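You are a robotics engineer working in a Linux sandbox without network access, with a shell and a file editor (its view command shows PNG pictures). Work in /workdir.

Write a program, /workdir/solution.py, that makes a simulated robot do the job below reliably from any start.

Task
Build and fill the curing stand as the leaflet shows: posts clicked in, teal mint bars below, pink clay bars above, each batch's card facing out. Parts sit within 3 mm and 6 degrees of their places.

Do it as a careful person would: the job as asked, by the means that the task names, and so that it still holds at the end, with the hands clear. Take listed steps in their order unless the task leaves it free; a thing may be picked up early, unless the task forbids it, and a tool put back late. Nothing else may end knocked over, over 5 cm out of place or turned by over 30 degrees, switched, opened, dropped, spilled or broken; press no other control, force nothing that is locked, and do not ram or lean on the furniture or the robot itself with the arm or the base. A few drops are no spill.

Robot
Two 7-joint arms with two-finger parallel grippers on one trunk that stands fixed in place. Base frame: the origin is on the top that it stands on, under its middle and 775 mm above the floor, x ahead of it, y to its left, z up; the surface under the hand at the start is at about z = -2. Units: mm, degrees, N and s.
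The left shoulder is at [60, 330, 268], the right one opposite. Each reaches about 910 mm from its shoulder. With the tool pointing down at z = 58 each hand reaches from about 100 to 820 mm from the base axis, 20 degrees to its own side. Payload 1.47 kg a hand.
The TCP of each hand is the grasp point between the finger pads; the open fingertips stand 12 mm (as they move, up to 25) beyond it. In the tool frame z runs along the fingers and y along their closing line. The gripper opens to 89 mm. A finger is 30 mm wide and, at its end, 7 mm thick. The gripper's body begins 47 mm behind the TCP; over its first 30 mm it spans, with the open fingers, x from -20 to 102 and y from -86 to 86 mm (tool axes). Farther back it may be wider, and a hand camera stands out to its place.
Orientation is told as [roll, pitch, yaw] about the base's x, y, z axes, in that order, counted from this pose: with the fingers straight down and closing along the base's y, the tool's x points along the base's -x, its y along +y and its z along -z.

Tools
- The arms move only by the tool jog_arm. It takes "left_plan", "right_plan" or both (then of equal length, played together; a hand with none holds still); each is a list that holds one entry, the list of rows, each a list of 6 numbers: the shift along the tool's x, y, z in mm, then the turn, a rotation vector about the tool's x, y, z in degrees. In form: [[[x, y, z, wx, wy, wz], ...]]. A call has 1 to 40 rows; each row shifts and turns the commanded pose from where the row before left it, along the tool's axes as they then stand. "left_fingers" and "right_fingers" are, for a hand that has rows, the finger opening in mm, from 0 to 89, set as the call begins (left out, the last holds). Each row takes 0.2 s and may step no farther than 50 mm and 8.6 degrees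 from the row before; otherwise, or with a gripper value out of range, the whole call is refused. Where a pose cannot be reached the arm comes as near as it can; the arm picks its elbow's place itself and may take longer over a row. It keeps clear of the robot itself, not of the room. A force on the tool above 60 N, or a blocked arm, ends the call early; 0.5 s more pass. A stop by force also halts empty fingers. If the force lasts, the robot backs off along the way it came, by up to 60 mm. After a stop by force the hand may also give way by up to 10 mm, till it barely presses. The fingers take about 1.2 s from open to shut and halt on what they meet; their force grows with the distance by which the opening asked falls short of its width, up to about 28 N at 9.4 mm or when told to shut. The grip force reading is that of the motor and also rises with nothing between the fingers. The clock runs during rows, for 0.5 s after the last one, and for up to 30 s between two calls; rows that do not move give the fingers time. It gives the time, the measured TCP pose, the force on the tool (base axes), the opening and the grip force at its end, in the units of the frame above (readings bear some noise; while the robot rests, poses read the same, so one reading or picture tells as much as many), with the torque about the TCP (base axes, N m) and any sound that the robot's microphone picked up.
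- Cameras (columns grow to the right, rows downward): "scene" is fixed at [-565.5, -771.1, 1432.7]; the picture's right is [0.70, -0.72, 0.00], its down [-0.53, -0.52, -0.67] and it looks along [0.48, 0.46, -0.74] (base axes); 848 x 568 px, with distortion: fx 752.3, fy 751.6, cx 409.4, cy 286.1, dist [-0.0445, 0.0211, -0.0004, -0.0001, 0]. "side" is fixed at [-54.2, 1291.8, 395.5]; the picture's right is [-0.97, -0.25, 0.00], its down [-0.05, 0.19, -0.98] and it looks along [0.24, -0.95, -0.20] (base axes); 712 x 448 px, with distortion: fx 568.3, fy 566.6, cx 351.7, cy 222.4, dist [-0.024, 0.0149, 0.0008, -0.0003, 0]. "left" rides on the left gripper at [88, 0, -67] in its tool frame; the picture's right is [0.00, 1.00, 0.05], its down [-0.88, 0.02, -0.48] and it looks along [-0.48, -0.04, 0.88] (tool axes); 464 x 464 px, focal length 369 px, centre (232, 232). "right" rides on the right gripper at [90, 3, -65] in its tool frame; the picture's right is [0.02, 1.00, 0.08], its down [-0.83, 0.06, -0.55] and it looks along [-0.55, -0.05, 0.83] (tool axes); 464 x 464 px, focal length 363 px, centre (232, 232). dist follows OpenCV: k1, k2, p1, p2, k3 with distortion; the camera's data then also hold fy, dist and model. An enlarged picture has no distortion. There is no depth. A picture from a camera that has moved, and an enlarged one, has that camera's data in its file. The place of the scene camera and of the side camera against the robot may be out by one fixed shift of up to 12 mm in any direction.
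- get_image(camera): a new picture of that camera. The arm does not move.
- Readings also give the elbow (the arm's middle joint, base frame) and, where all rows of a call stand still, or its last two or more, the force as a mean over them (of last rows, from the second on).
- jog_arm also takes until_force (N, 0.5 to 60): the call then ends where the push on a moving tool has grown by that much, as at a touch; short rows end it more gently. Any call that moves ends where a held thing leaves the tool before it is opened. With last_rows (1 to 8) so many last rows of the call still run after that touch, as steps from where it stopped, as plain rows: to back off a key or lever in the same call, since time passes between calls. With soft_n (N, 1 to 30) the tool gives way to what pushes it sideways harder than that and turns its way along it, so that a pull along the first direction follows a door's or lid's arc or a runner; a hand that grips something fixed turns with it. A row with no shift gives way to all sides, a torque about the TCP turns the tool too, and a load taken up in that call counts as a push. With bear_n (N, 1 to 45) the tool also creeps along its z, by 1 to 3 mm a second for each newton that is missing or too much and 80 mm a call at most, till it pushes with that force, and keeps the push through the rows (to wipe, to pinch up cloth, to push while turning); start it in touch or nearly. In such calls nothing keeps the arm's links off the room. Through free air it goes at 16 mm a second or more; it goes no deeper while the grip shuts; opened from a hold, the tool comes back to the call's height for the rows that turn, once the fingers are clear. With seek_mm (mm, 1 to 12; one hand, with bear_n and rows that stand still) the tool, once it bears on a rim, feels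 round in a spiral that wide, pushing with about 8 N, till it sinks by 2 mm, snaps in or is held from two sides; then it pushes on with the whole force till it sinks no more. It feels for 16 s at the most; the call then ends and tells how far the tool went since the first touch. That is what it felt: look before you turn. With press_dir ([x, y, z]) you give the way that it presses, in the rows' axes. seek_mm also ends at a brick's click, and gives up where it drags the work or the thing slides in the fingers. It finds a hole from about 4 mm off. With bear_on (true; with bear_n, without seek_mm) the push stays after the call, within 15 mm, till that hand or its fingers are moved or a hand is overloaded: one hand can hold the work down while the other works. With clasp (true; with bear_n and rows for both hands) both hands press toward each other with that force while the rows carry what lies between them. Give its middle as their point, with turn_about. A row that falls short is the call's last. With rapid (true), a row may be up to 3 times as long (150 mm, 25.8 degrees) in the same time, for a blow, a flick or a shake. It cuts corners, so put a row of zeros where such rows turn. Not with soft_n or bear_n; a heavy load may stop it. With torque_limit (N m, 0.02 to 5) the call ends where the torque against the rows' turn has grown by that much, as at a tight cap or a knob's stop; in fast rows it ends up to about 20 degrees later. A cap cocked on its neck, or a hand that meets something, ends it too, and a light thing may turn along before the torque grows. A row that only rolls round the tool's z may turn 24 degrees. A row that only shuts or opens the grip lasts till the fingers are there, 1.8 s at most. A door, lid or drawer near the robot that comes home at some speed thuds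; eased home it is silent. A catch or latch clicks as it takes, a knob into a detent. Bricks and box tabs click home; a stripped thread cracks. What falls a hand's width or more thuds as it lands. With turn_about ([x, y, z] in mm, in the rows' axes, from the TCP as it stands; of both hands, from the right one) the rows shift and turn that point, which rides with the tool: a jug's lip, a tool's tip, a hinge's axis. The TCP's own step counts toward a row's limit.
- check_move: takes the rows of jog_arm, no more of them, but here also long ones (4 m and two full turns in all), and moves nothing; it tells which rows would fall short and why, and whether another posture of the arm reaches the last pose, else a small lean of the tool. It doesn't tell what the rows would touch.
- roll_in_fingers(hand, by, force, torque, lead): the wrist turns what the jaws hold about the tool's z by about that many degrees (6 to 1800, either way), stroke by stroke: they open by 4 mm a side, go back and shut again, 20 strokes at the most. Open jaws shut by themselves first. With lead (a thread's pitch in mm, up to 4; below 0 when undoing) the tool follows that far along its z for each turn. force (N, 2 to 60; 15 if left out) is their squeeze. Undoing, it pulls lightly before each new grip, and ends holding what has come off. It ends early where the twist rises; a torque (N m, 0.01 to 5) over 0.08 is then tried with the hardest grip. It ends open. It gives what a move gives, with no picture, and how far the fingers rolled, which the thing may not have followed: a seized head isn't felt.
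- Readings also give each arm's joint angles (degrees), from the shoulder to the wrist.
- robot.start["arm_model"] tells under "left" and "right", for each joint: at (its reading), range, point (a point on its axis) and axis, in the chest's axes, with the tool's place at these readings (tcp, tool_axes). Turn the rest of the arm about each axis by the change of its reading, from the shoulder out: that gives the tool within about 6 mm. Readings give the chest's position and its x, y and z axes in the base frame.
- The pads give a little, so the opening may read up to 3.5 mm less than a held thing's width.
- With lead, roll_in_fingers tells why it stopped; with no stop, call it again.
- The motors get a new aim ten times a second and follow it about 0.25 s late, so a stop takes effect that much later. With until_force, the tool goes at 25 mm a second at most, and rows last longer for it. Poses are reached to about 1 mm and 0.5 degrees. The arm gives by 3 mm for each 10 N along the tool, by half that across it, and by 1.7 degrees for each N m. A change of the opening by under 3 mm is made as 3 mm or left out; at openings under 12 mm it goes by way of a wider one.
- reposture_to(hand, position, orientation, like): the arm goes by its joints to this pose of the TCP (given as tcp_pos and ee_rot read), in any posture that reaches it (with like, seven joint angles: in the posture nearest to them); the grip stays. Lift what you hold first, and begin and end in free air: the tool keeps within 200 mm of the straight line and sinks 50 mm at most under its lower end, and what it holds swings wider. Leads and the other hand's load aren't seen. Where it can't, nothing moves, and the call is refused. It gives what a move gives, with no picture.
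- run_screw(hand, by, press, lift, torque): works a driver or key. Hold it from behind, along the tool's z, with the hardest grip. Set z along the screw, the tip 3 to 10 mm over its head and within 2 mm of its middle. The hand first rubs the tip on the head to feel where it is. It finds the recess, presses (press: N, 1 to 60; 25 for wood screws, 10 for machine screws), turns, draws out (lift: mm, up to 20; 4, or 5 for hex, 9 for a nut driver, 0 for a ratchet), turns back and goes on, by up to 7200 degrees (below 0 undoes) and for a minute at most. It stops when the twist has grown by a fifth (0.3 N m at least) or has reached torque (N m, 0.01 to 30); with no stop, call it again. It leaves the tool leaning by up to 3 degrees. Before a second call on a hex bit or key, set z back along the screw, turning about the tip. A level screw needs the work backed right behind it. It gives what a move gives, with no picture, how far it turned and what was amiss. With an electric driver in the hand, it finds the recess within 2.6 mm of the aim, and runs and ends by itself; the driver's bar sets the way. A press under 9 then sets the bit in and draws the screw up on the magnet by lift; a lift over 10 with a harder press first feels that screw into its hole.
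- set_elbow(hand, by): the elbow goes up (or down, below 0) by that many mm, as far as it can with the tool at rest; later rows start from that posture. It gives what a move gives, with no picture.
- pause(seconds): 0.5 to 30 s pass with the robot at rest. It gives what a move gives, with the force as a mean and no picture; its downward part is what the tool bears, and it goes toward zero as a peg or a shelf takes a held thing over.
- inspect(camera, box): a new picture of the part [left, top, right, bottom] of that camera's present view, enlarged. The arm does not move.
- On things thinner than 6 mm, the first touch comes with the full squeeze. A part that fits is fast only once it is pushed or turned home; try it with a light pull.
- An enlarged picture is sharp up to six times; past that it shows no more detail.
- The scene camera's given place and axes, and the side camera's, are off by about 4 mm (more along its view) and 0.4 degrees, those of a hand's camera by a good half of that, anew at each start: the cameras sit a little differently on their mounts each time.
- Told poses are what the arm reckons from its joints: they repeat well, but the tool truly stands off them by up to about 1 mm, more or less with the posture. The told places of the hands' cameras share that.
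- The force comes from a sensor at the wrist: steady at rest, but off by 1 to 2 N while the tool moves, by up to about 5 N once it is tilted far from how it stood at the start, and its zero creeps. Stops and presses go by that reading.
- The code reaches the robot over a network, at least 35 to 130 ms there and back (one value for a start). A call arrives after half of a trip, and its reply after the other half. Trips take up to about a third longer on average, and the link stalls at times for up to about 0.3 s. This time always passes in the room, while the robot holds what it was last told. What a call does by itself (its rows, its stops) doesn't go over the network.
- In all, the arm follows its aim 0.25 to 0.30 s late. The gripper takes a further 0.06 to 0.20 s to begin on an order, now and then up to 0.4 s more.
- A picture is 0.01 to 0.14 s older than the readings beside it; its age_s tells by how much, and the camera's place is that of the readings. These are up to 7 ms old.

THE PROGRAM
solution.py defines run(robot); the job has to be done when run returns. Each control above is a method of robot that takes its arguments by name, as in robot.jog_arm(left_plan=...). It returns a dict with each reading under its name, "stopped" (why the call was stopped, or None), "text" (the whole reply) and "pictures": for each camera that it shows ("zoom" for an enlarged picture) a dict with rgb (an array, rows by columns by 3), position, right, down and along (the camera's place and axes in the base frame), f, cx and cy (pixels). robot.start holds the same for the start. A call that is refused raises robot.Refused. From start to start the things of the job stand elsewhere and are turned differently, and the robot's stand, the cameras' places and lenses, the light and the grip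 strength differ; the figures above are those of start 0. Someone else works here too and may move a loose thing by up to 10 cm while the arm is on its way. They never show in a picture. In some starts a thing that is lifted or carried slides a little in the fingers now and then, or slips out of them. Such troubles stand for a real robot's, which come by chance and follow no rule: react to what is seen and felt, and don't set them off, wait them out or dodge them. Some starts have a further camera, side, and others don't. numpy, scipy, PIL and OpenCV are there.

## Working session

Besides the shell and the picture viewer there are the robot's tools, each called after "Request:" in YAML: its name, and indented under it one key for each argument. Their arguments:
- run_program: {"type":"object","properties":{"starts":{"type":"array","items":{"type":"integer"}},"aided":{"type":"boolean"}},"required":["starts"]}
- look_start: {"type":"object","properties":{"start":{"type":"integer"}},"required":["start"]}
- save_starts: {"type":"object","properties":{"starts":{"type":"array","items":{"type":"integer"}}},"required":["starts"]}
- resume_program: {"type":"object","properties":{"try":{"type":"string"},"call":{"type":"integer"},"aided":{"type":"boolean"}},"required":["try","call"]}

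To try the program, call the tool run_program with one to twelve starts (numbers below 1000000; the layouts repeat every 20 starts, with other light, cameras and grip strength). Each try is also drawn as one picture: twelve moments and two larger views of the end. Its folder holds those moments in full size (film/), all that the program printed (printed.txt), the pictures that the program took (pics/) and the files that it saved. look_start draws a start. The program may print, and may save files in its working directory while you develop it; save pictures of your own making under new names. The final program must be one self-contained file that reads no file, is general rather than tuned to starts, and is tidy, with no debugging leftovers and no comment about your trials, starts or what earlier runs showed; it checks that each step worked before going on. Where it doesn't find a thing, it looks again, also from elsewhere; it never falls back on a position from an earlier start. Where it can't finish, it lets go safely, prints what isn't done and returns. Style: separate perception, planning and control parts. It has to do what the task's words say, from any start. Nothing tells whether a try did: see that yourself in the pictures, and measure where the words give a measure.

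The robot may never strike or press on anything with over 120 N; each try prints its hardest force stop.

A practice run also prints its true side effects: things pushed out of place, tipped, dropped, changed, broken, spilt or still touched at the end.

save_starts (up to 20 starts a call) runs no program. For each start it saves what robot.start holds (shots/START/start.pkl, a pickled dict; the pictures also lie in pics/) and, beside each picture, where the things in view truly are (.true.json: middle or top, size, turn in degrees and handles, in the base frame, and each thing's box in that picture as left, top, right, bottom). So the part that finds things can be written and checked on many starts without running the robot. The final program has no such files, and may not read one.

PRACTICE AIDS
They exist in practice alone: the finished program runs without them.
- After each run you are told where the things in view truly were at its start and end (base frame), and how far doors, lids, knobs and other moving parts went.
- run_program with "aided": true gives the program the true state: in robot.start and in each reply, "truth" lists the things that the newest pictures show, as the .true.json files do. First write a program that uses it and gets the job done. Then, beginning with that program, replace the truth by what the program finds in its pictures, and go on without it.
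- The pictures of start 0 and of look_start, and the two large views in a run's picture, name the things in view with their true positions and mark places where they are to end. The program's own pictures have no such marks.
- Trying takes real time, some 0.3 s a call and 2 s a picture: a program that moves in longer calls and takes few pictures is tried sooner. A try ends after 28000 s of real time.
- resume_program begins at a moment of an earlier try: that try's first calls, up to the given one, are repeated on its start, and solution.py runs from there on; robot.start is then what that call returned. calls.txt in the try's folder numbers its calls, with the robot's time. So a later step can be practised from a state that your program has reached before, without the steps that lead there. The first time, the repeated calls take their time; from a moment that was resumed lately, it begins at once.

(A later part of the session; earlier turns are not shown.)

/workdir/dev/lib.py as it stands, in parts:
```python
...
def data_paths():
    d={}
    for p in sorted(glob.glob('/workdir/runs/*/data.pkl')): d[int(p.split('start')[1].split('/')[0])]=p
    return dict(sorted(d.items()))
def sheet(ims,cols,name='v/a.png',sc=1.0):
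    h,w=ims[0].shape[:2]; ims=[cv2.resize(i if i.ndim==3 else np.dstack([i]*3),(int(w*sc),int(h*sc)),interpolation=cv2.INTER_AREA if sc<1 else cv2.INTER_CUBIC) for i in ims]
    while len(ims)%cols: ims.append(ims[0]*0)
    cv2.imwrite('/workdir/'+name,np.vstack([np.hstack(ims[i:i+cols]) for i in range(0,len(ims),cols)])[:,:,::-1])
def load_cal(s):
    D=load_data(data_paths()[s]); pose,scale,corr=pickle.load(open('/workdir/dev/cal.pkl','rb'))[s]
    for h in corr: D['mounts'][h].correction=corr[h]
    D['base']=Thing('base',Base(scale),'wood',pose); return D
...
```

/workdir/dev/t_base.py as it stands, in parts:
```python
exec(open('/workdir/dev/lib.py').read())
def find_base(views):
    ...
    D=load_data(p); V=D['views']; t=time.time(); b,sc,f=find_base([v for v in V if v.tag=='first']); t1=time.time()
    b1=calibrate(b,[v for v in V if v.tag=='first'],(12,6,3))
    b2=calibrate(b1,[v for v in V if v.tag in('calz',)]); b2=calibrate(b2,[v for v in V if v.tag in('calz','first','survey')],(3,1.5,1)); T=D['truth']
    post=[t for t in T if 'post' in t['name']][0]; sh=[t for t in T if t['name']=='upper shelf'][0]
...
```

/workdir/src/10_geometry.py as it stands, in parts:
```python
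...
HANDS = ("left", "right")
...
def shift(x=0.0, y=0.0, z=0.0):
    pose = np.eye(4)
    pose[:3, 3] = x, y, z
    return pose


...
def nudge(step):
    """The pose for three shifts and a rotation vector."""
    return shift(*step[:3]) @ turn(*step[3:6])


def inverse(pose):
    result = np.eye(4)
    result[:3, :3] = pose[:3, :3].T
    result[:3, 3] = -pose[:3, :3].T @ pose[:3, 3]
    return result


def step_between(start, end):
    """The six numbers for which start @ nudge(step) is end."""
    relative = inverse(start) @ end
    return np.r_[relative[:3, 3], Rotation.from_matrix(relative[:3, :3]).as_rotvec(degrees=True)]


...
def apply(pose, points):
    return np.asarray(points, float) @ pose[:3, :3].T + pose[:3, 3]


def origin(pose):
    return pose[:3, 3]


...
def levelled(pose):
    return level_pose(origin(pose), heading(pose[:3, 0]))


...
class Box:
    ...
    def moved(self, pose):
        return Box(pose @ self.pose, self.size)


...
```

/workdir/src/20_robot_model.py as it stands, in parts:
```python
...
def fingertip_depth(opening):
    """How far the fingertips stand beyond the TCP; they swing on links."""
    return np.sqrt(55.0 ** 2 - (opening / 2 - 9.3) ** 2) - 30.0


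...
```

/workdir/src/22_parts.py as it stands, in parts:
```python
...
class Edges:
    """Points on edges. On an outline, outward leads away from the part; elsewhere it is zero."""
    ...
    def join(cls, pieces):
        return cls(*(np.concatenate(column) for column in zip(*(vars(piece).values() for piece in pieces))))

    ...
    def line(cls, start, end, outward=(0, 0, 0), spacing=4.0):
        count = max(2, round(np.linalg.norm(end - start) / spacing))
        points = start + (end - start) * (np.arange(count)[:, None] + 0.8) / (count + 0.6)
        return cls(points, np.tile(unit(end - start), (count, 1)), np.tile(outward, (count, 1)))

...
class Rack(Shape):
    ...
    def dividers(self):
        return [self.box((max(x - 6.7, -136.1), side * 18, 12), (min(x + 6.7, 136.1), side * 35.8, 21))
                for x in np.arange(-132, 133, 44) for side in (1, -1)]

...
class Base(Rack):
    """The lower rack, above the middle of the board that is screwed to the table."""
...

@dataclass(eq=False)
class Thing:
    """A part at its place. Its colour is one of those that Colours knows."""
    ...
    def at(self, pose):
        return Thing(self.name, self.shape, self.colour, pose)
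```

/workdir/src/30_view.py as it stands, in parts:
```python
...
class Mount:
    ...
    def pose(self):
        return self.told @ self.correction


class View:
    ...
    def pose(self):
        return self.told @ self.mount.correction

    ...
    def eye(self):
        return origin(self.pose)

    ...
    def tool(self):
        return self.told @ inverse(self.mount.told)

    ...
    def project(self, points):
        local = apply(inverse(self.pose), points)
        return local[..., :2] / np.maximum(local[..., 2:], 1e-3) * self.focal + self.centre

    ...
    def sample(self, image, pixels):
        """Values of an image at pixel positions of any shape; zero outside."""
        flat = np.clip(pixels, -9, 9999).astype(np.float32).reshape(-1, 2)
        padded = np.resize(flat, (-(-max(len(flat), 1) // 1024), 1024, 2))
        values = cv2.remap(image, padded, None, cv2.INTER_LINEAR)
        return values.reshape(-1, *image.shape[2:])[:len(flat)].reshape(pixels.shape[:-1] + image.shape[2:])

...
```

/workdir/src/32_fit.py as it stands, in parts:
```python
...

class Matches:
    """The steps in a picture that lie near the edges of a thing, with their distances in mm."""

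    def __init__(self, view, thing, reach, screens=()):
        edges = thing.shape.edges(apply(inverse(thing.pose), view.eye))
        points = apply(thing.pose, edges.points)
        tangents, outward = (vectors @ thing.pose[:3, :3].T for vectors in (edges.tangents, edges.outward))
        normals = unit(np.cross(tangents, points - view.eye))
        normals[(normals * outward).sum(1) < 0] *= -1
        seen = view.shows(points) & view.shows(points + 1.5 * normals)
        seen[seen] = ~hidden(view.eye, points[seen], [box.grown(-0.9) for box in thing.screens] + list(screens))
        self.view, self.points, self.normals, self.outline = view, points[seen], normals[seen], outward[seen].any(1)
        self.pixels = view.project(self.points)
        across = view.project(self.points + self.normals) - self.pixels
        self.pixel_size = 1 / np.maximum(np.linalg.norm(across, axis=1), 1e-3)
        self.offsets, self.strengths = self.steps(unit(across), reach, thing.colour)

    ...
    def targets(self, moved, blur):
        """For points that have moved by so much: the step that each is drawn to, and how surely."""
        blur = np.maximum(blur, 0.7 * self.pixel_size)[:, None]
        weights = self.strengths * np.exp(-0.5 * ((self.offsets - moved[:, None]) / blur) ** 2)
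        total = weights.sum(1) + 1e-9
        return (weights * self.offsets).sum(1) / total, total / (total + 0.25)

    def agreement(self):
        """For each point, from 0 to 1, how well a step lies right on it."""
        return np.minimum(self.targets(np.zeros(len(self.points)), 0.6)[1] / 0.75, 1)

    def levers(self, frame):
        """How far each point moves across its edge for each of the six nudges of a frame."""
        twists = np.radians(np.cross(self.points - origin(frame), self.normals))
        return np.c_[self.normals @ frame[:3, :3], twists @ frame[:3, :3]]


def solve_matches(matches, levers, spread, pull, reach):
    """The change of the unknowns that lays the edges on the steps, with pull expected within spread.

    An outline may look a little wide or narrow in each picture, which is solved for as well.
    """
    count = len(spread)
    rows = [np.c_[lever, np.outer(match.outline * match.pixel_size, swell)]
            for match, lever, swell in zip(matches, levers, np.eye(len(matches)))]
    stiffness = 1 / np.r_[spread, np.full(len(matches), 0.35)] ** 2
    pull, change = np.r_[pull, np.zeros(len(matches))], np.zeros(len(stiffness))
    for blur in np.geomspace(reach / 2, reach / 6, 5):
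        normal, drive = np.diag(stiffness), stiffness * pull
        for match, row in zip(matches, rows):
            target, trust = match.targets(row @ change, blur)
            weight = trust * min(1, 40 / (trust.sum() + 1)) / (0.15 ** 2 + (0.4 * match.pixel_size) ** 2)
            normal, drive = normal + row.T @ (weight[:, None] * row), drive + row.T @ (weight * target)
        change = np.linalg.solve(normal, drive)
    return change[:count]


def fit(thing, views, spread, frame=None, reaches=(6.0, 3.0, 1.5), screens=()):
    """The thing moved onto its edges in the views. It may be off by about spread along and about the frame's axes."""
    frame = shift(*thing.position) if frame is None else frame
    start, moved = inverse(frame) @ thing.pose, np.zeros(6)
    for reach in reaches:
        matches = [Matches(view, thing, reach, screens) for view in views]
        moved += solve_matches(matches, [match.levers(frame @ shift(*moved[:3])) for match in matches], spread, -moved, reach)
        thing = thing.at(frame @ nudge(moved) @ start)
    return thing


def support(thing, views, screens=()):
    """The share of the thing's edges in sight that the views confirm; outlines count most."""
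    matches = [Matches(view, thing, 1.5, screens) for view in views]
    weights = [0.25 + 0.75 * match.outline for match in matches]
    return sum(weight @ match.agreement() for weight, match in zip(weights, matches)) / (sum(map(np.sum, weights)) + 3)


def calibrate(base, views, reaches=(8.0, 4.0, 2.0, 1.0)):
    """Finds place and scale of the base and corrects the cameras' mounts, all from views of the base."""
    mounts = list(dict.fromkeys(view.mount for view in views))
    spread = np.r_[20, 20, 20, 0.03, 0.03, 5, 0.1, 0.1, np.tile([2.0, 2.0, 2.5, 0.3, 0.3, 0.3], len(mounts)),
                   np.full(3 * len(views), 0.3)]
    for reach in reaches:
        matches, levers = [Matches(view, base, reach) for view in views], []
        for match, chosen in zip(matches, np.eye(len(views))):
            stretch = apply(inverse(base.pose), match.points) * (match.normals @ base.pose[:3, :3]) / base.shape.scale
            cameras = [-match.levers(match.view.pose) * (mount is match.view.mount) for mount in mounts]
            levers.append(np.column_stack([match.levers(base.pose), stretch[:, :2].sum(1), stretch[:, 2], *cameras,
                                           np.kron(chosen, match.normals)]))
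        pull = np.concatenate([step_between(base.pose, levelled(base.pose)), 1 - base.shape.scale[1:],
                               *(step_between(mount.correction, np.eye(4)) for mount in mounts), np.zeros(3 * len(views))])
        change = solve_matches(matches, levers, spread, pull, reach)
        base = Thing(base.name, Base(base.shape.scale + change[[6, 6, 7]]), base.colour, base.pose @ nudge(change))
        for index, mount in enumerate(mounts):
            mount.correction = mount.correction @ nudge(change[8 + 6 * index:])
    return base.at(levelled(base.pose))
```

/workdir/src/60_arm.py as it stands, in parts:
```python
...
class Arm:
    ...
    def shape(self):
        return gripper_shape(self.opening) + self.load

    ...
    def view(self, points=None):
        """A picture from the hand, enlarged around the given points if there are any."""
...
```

View /workdir/v/a.png

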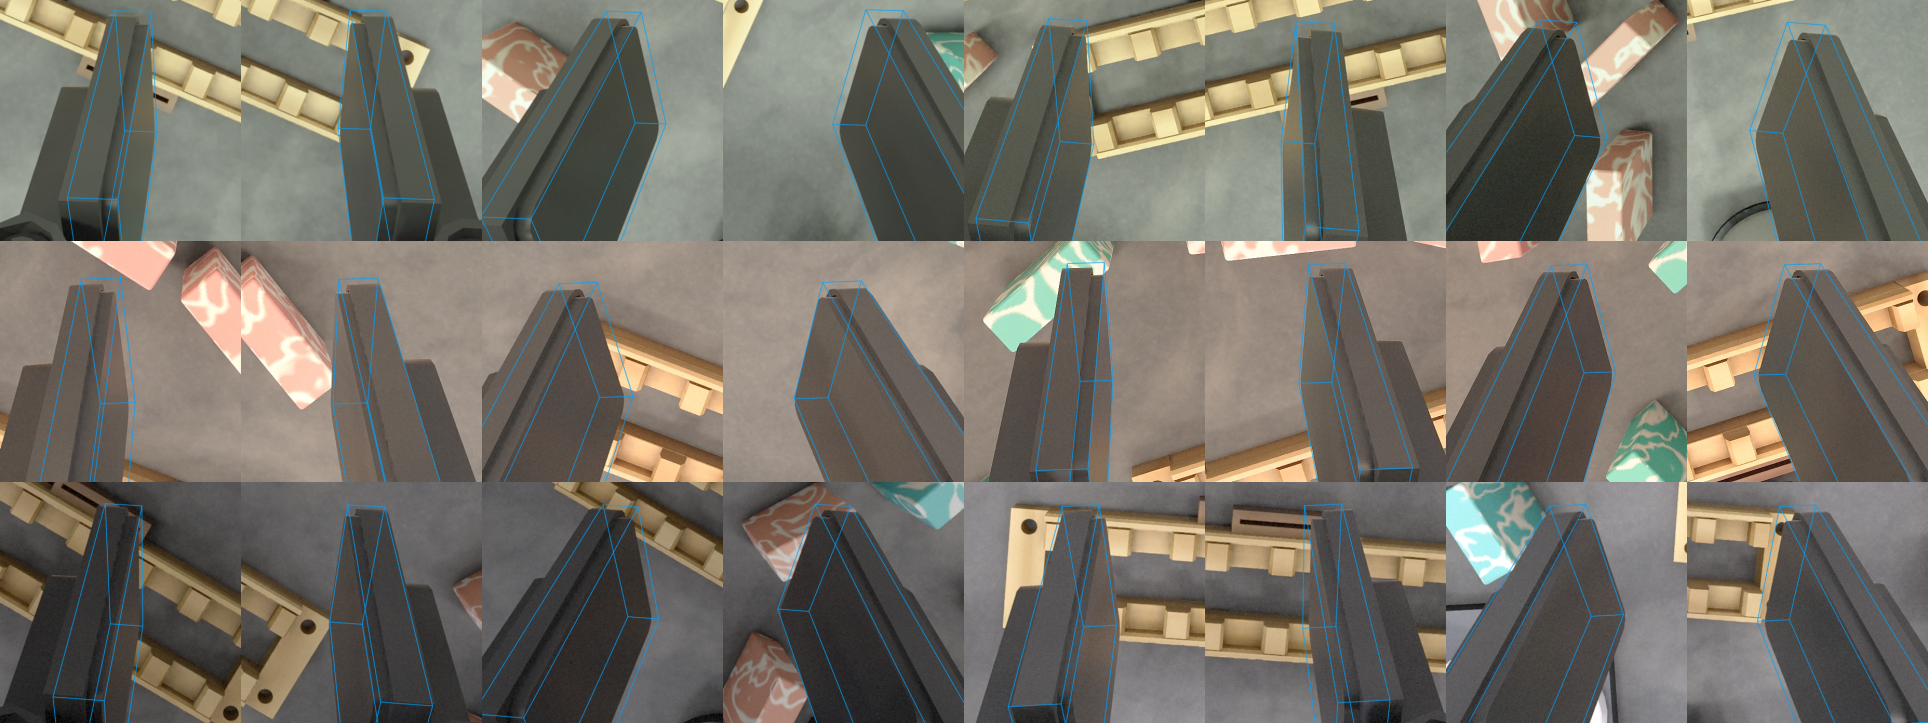

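```bash
cd /workdir && cat > /tmp/a.py <<'E'
exec(open('/workdir/dev/lib.py').read())
class Pads:
    boxes=[]
    def __init__(s,opening,which,p): s.o=opening; s.w=which; s.p=p
    def edges(s,eye):
        tip,inner=fingertip_depth(s.o),s.o/2; out=[]; p=s.p
        for side in (1,-1):
            L=[((-11,0,p[0]),(11,0,p[0])),((-p[1],0,-3),(-p[1],0,-28)),((p[2],p[3],-3),(p[2],p[3],-28)),((p[2],2.8,p[4]),(p[2],5.3,p[4])),((p[5],p[6],-9),(p[5],p[6],-28))]
            for i in s.w: out.append(Edges.line(*((np.array(L[i])+[0,inner,tip])*[1,side,1]),spacing=.6 if i==3 else 2))
        return Edges.join(out)
from collections import defaultdict
p=[-.5,14.3,14.5,6.2,-.5,9,12.3]
DS=[load_cal(s) for s in data_paths()]
for it in range(3):
    R=defaultdict(list); dl=[]
    for D in DS:
        for h in HANDS:
            V=[v for v in D['views'] if v.tag=='finger' and v.hand==h]; m=V[0].mount
            if it==0: m.c0=m.correction.copy()
            for reach in (2,1,.5):
                ms=[Matches(v,Thing('',Pads(v.opening,range(4),p),'',v.tool),reach) for v in V]
                F=lambda v:v.tool@shift(z=15)
                ch=solve_matches(ms,[x.levers(F(x.view)) for x in ms],np.array([2,2,2,.01,.01,.01]),np.zeros(6),reach)
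                v=V[0]; m.correction=inverse(v.told)@F(v)@inverse(nudge(ch))@inverse(F(v))@v.pose
            dl.append(m.told[:3,:3]@(origin(m.correction)-origin(m.c0)))
            for v in V:
                for i in range(5):
                    x=Matches(v,Thing('',Pads(v.opening,[i],p),'',v.tool),.8); t,w=x.targets(np.zeros(len(x.points)),.4)
                    if w.sum()>1.5:
                        n=x.normals.mean(0)@v.tool[:3,:3]; sd=np.sign(apply(inverse(v.tool),x.points.mean(0))[1]); R[i,round(v.opening/30)].append(n*[1,sd,1]*(t@w/w.sum()))
    print(np.mean(dl,0),np.std(dl,0))
for k in sorted(R): print(k,len(R[k]),np.mean(R[k],0),np.std(R[k],0))
print([round(v.opening,1) for v in DS[3]['views'] if v.tag=='finger'])
E
sed -i 's/^DS=\[load_cal(s) for s in data_paths()\]/DS=[load_cal(s) for s in data_paths()]\nfor D in DS:\n    D["views"]=[v for v in D["views"] if v.tag=="finger"]\n    for v in D["views"]: v.clear=np.pad(np.ones((v.size[1]-2,v.size[0]-2),np.float32),1)/' /tmp/a.py; python /tmp/a.py
```

```text
[-0.47 -0.06  0.99] [0.7  0.59 0.53]
[-0.52 -0.06  0.99] [0.79 0.59 0.53]
[-0.58 -0.07  1.  ] [0.87 0.59 0.53]
(0, 1) 84 [ 0.   -0.01  0.  ] [0.   0.06 0.01]
(0, 3) 84 [-0.    0.01 -0.01] [0.   0.04 0.02]
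(1, 1) 84 [-0.02 -0.1  -0.  ] [0.02 0.13 0.  ]
(1, 3) 73 [-0.09 -0.21 -0.  ] [0.05 0.11 0.  ]
(2, 1) 12 [ 0.14  0.45 -0.  ] [0.03 0.11 0.  ]
(2, 3) 12 [ 0.04  0.05 -0.  ] [0.05 0.06 0.  ]
(3, 1) 76 [0.18 0.   0.15] [0.13 0.   0.11]
(3, 3) 74 [0.03 0.   0.03] [0.06 0.   0.06]
(4, 1) 14 [0.09 0.24 0.  ] [0.04 0.11 0.  ]
(4, 3) 68 [ 0.15  0.22 -0.  ] [0.14 0.22 0.  ]
[29.6, 29.6, 88.8, 88.8, 30.0, 30.0, 88.8, 88.8]
```

```bash
cd /workdir && python - <<'E'
s=open('src/22_parts.py').read()
s=s.replace('''@dataclass(eq=False)
class Thing:''','''class Fingertips:
    """The edges of the fingers that their own camera sees, in the tool frame."""
    LINES = [((-11, 0, -1.5), (11, 0, -1.5), 1.5), ((-14.3, 0, -4), (-14.3, 0, -28), 2.0),
             ((14.4, 2.8, -0.6), (14.4, 5.3, -0.6), 0.3), ((9, 12.6, -9), (9, 12.6, -28), 4.0)]
    boxes = []

    def __init__(self, opening):
        self.corner = np.array([0, opening / 2, fingertip_depth(opening)])

    def edges(self, eye):
        return Edges.join([Edges.line((self.corner + start) * side, (self.corner + end) * side, spacing=spacing)
                           for start, end, spacing in self.LINES for side in ((1, 1, 1), (1, -1, 1))])


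@dataclass(eq=False)
class Thing:''')
s=s.replace("side * 35.8, 21))","side * 35.8, 21.15))")
open('src/22_parts.py','w').write(s)
s=open('src/32_fit.py').read()
s=s[:s.index('def calibrate')]+'''def calibrate(base, views, fingertips, reaches):
    """Finds place and scale of the base and corrects the cameras' mounts.

    The views show the base. The fingertips are pairs of a view and the fingers in it.
    """
    mounts = list(dict.fromkeys(view.mount for view, _ in fingertips))
    spread = np.r_[20, 20, 20, 0.03, 0.03, 5, 0.1, 0.1, np.tile([2.0, 2.0, 3.5, 0.25, 0.25, 0.25], len(mounts)),
                   np.full(3 * len(views), 0.5)]
    for reach in reaches:
        matches = [Matches(view, thing, reach) for view, thing in [(view, base) for view in views] + fingertips]
        levers = []
        for match, chosen in zip(matches, np.eye(len(matches), len(views))):
            stretch = apply(inverse(base.pose), match.points) * (match.normals @ base.pose[:3, :3]) / base.shape.scale
            of_base = np.c_[match.levers(base.pose), stretch[:, :2].sum(1), stretch[:, 2]] * chosen.sum()
            of_mounts = [-match.levers(match.view.pose) * (mount is match.view.mount) for mount in mounts]
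            levers.append(np.hstack([of_base, *of_mounts, np.kron(chosen, match.normals)]))
        pull = np.concatenate([step_between(base.pose, levelled(base.pose)), 1 - base.shape.scale[1:],
                               *(step_between(mount.correction, np.eye(4)) for mount in mounts), np.zeros(3 * len(views))])
        change = solve_matches(matches, levers, spread, pull, reach)
        base = Thing(base.name, Base(base.shape.scale + change[[6, 6, 7]]), base.colour, base.pose @ nudge(change))
        for index, mount in enumerate(mounts):
            mount.correction = mount.correction @ nudge(change[8 + 6 * index:])
    return base.at(levelled(base.pose))


'''
open('src/32_fit.py','w').write(s)
s=open('dev/t_base.py').read()
i=s.index("    b1=calibrate"); j=s.index("T=D['truth']")
s=s[:i]+'''    F=[(v,Thing('f',Fingertips(v.opening),'',v.tool)) for v in V if v.tag=='finger']
    for v,_ in F: v.opening=None; v.robot_balls=[]
    b1=calibrate(b,[v for v in V if v.tag=='first'],F,(10,6,3,1.5)); c1=[m.correction.copy() for m in D['mounts'].values()]
    b2=calibrate(b1,[v for v in V if v.tag in('calz','first','survey')],F,(6,3,1.5,1)); '''+s[j:]
s=s.replace("'t %.1f","'fs %.2f'%min(support(t,[v]) for v,t in F),'t %.1f")
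open('dev/t_base.py','w').write(s)
E
python dev/t_base.py
```

```text
0 1.16 0.92 [ 1.7 -2.8 -3.5] [ 0.3 -1.   5.6] sxy err 0.0007 sz err 0.001 z err -0.1 [-1.58  0.57 -2.35 -0.04  0.2   0.25] [ 2.58 -0.36  0.78  0.18  0.21 -0.24] sup 0.97 fs 0.69 t 0.7 0.7
1 1.22 0.81 [0.  1.5 1.4] [1.9 0.2 7.6] sxy err -0.0027 sz err -0.000 z err 0.3 [ 2.4  -2.5   5.89 -0.12 -0.03 -0.08] [ 0.22 -0.28 -0.41  0.18 -0.27  0.07] sup 0.97 fs 0.67 t 1.2 0.6
2 1.39 0.98 [ 1.  -0.6  0.6] [ 1.7 -1.   6.4] sxy err -0.0014 sz err 0.000 z err -0.0 [-1.76 -0.02 -1.37 -0.02  0.06 -0.13] [ 0.42 -1.75  4.3   0.07 -0.09 -0.18] sup 0.95 fs 0.66 t 1.1 0.5
3 1.27 0.81 [-2.8  2.7  4.8] [2.6 1.2 3.5] sxy err -0.0009 sz err 0.002 z err -0.9 [ 1.24  0.28 -3.66 -0.16 -0.02 -0.08] [ 0.54 -2.51  2.1  -0.04 -0.16 -0.16] sup 0.95 fs 0.69 t 0.9 0.6
4 1.25 0.87 [ 0.3 -1.5 -4.7] [ 0.1 -2.   4.8] sxy err -0.0023 sz err -0.001 z err 0.9 [-0.55 -3.16  4.35 -0.1   0.24 -0.28] [ 0.34 -0.55 -3.36 -0.06 -0.11  0.06] sup 0.89 fs 0.49 t 0.7 0.6
5 1.24 0.95 [ 0.8  2.9 -3.8] [ 3.1 -2.3  5.8] sxy err -0.0024 sz err -0.006 z err -0.3 [ 0.93  1.23  1.35 -0.08  0.14 -0.08] [-1.65 -0.11  0.24  0.15  0.11 -0.04] sup 0.98 fs 0.70 t 0.8 0.6
6 1.21 0.68 [ 1.9 -2.5  4.1] [0.6 0.3 3.4] sxy err -0.0018 sz err -0.006 z err -0.5 [ 0.61 -1.14 -2.28 -0.05  0.02  0.09] [-1.01 -1.33 -1.47 -0.    0.03 -0.09] sup 0.97 fs 0.60 t 0.8 0.6
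7 1.23 0.93 [-0.   1.7 -2. ] [ 5.9 -1.9  0.7] sxy err -0.0018 sz err -0.001 z err 0.8 [ 1.84  2.55  0.74 -0.14 -0.01  0.12] [ 1.37 -4.04  2.08  0.13  0.08 -0.14] sup 0.90 fs 0.66 t 1.2 0.6
8 1.31 0.78 [-4.   3.1  4.5] [ 2.  -0.4  4.5] sxy err 0.0007 sz err 0.002 z err 0.4 [-0.6   1.05  0.35 -0.08 -0.03 -0.14] [ 0.29  2.33  0.78 -0.17 -0.19 -0.06] sup 0.96 fs 0.65 t 1.1 0.5
9 1.14 0.84 [ 3.9 -3.7  0.5] [0.3 0.7 8.4] sxy err -0.0005 sz err 0.001 z err 0.6 [-0.2  -0.58 -5.81  0.13 -0.02 -0.18] [ 1.4  -0.62  4.21  0.13  0.04 -0.16] sup 0.96 fs 0.67 t 1.3 0.6
10 1.33 0.92 [ 8.1 -0.1 -5.2] [1.1 1.3 6. ] sxy err -0.0007 sz err -0.007 z err 0.3 [-0.75 -2.41 -5.1   0.01 -0.13  0.33] [ 1.1  -1.29 -0.06  0.08  0.1  -0.06] sup 0.95 fs 0.70 t 1.3 0.6
11 1.35 0.90 [ 0.3  2.  -1.1] [ 2.9 -1.4  1.9] sxy err 0.0005 sz err 0.005 z err 0.0 [-0.17  0.01  3.78 -0.17 -0.03 -0.02] [ 2.17 -1.93  2.57  0.07  0.02 -0.02] sup 0.95 fs 0.67 t 1.2 0.6
12 1.14 0.94 [0.  0.4 1.5] [2.6 0.6 7.6] sxy err -0.0004 sz err -0.002 z err 0.3 [-1.   -2.14  4.53  0.07 -0.1   0.09] [-0.37  0.71  3.42  0.04 -0.09 -0.15] sup 0.97 fs 0.64 t 0.8 0.6
13 1.22 0.98 [ 2.9  1.5 -2.1] [ 0.3  1.1 10.8] sxy err -0.0003 sz err -0.003 z err 0.3 [-1.37 -1.89 -0.87  0.13 -0.08  0.11] [ 0.25 -1.66  1.89  0.15  0.09 -0.25] sup 0.97 fs 0.66 t 1.0 0.5
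14 1.14 0.80 [ 3.9 -0.3 -2.6] [ 1.  -1.9  4.9] sxy err -0.0020 sz err -0.005 z err -0.4 [-1.47 -0.42  0.71  0.13  0.02  0.08] [ 1.98  1.03  1.51 -0.11 -0.5  -0.01] sup 0.97 fs 0.60 t 1.1 0.6
15 1.25 0.73 [-1.1 -3.5 -1.1] [2.3 0.2 4. ] sxy err 0.0005 sz err 0.005 z err -1.2 [-0.47 -0.61 -8.41 -0.19 -0.12  0.26] [-0.4   0.75 -2.59  0.12  0.15  0.12] sup 0.86 fs 0.66 t 1.0 0.6
16 1.38 0.90 [-0.1 -0.5 -1.4] [0.4 0.7 4.3] sxy err -0.0018 sz err 0.000 z err 0.8 [-0.31 -1.14  2.05  0.13  0.08 -0.03] [ 0.35 -0.09 -3.28 -0.09  0.13 -0.1 ] sup 0.94 fs 0.66 t 1.2 0.6
17 1.21 0.79 [ 0.5 -1.8  0.5] [ 0.3 -1.9  6.5] sxy err -0.0019 sz err -0.002 z err -0.3 [ 1.95 -2.77 -0.84  0.06  0.27  0.15] [ 1.24 -2.49  1.   -0.15 -0.02  0.15] sup 0.97 fs 0.55 t 1.0 0.6
18 1.37 0.91 [ 5.  -0.9 -3.8] [-1.4  1.8  8.2] sxy err -0.0034 sz err 0.006 z err 0.2 [-0.38 -0.1   3.62 -0.08 -0.21  0.  ] [ 2.74  0.09  1.53 -0.04 -0.   -0.23] sup 0.95 fs 0.68 t 1.1 0.6
19 1.22 0.76 [-11.6   9.1  14.8] [ 1.8 -0.6 -0. ] sxy err 0.0236 sz err -0.015 z err -14.0 [ 0.2   0.62  0.15 -0.33 -0.14 -0.09] [-3.03  2.55  2.97  0.18 -0.51  0.58] sup 0.25 fs 0.39 t 0.9 0.4
34 1.24 0.78 [ 4.2 -0.9 -2.7] [ 2.3 -0.2 -2.4] sxy err -0.0014 sz err -0.005 z err -0.3 [ 0.33 -2.7  -1.47  0.11  0.1   0.02] [-1.23 -2.13  2.32 -0.18  0.04  0.16] sup 0.97 fs 0.63 t 1.0 0.6
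```

```bash
cd /workdir && python - <<'E'
s=open('src/32_fit.py').read()
s=s.replace('''        """For points that have moved by so much: the step that each is drawn to, and how surely."""
        blur = np.maximum(blur, 0.7 * self.pixel_size)[:, None]
        weights = self.strengths * np.exp(-0.5 * ((self.offsets - moved[:, None]) / blur) ** 2)
        total = weights.sum(1) + 1e-9
        return (weights * self.offsets).sum(1) / total, total / (total + 0.25)
''','''        """For points that have moved by so much: the step that each is drawn to, and how surely."""
        blur = np.maximum(blur, 0.7 * self.pixel_size)[:, None]
        weights = self.strengths * np.exp(-0.5 * ((self.offsets - moved[:, None]) / blur) ** 2)
        total = weights.sum(1) + 1e-9
        targets = (weights * self.offsets).sum(1) / total
        doubt = (weights * ((self.offsets - targets[:, None]) / blur) ** 2).sum(1) / total
        return targets, total / (total + 0.25), doubt
''')
s=s.replace('''    def levers(self''','''    def merit(self, moved, blur):
        """For each column of moves, how many points come to lie near a step."""
        width = max(blur / np.median(self.pixel_size), 1.0)
        near = ndimage.gaussian_filter1d(self.strengths, width, axis=1, mode="constant") * 2.5 * width
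        cells = np.rint(moved / self.pixel_size[:, None]).astype(int) + near.shape[1] // 2
        near = np.take_along_axis(np.pad(near, ((0, 0), (1, 1))), np.clip(cells + 1, 0, near.shape[1] + 1), 1)
        return self.importance @ (near / (near + 0.5))

    def levers(self''')
s=s.replace('''        self.pixels = view''','''        self.importance = 0.25 + 0.75 * self.outline
        self.pixels = view''')
s=s.replace("def solve_matches(matches, levers, spread, pull, reach):","def solve_matches(matches, levers, spread, pull, reach, guess=0.0):")
s=s.replace('''np.zeros(len(stiffness))
''','''np.zeros(len(stiffness))
    change[:count] = guess
''')
s=s.replace('''            target, trust = match.targets(row @ change, blur)
''','''            target, trust, doubt = match.targets(row @ change, blur)
            trust = trust / (1 + 12 * doubt)
''')
s=s.replace('''        matches = [Matches(view, thing, reach, screens) for view in views]
        moved += solve_matches(matches, [match.levers(frame @ shift(*moved[:3])) for match in matches], spread, -moved, reach)
''','''        matches = [match for match in (Matches(view, thing, reach, screens) for view in views) if len(match.points)]
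        levers, guess = [match.levers(frame @ shift(*moved[:3])) for match in matches], np.zeros(6)
        if matches and reach == reaches[0]:
            extent = np.minimum(spread, 0.5 * reach / np.maximum(abs(np.concatenate(levers)).max(0), 1e-3))
            for share in (1.0, 0.4):
                trials = guess + share * SCATTER * extent
                merits = sum(match.merit(lever @ trials.T, share * reach / 5) for match, lever in zip(matches, levers))
                guess = trials[np.argmax(merits * (1 - 0.01 * ((trials / spread) ** 2).sum(1)))]
            reach = reach / 2
        moved += solve_matches(matches, levers, spread, -moved, reach, guess)
''')
s=s.replace('''    weights = [0.25 + 0.75 * match.outline for match in matches]
    return sum(weight @ match.agreement() for weight, match in zip(weights, matches)) / (sum(map(np.sum, weights)) + 3)''','''    return sum(match.importance @ match.agreement() for match in matches) / (3 + sum(match.importance.sum() for match in matches))''')
s=s.replace('''class Matches:''','''SCATTER = np.r_[np.zeros((1, 6)), np.random.default_rng(0).normal(size=(250, 6))]
RESTING = np.array([8.0, 8.0, 0.7, 0.1, 0.1, 10.0])
LOOSE = np.array([8.0, 8.0, 8.0, 12.0, 12.0, 12.0])


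class Matches:''')
open('src/32_fit.py','w').write(s)
s=open('dev/t_base.py').read()
s=s.replace("b2=calibrate(b1,[v for v in V if v.tag in('calz','first','survey')],F,(6,3,1.5,1));","b2=calibrate(b1,[v for v in V if v.tag in('cal','first','survey')],F,(10,6,3));b2=calibrate(b2,[v for v in V if v.tag in('calz','first','survey')],F,(3,1.5,1));")
open('dev/t_base.py','w').write(s)
E
python dev/t_base.py | sed 's/^\([0-9]*\) .*sxy/\1 sxy/; s/\[.*\]//' | tail -8
cat > /tmp/a.py <<'E'
exec(open('/workdir/dev/lib.py').read())
ims=[]
for s in list(data_paths())[:20]:
    D=load_cal(s); b=D['base']; sc=b.shape.scale; k=3.6
    U,W=np.meshgrid(np.arange(-850,850,k),np.arange(480,-640,-k)); P=apply(b.pose,np.dstack([U,W,0*U-14])*sc)
    L=[]
    for v in D['views']:
        if v.tag in('first','survey','cal'):
            px=v.project(P); im=v.sample(v.rgb,px).astype(np.float32); im[v.sample(v.clear,px)<.99]=np.nan; L.append(im)
    L=np.array(L); g=np.nan_to_num(L.sum(3),nan=1e4); im=np.nan_to_num(np.take_along_axis(L,g.argmin(0)[None,...,None],0)[0]).astype(np.uint8).copy()
    for u in range(-800,801,100):
        for w in range(-600,401,100): cv2.drawMarker(im,(int((u+850)/k),int((480-w)/k)),(255,255,0),0,3)
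    cv2.putText(im,str(s),(5,25),0,0.8,(255,255,0),2); ims.append(im)
sheet(ims,4)
E
python /tmp/a.py
```

```text
13 sxy err 0.0001 sz err -0.002 z err 0.1  sup 0.97 fs 0.66 t 1.2 0.7
14 sxy err -0.0023 sz err -0.006 z err -0.3  sup 0.97 fs 0.60 t 1.2 0.9
15 sxy err 0.0002 sz err 0.005 z err -1.1  sup 0.86 fs 0.66 t 1.1 0.9
16 sxy err -0.0017 sz err -0.000 z err 0.7  sup 0.94 fs 0.66 t 1.4 1.0
17 sxy err -0.0017 sz err -0.003 z err -0.4  sup 0.97 fs 0.55 t 1.3 1.0
18 sxy err -0.0033 sz err 0.006 z err 0.2  sup 0.96 fs 0.67 t 1.3 0.9
19 sxy err -0.0011 sz err 0.001 z err -0.5  sup 0.97 fs 0.62 t 1.1 0.7
34 sxy err -0.0012 sz err -0.005 z err -0.5  sup 0.97 fs 0.63 t 1.2 1.0
```

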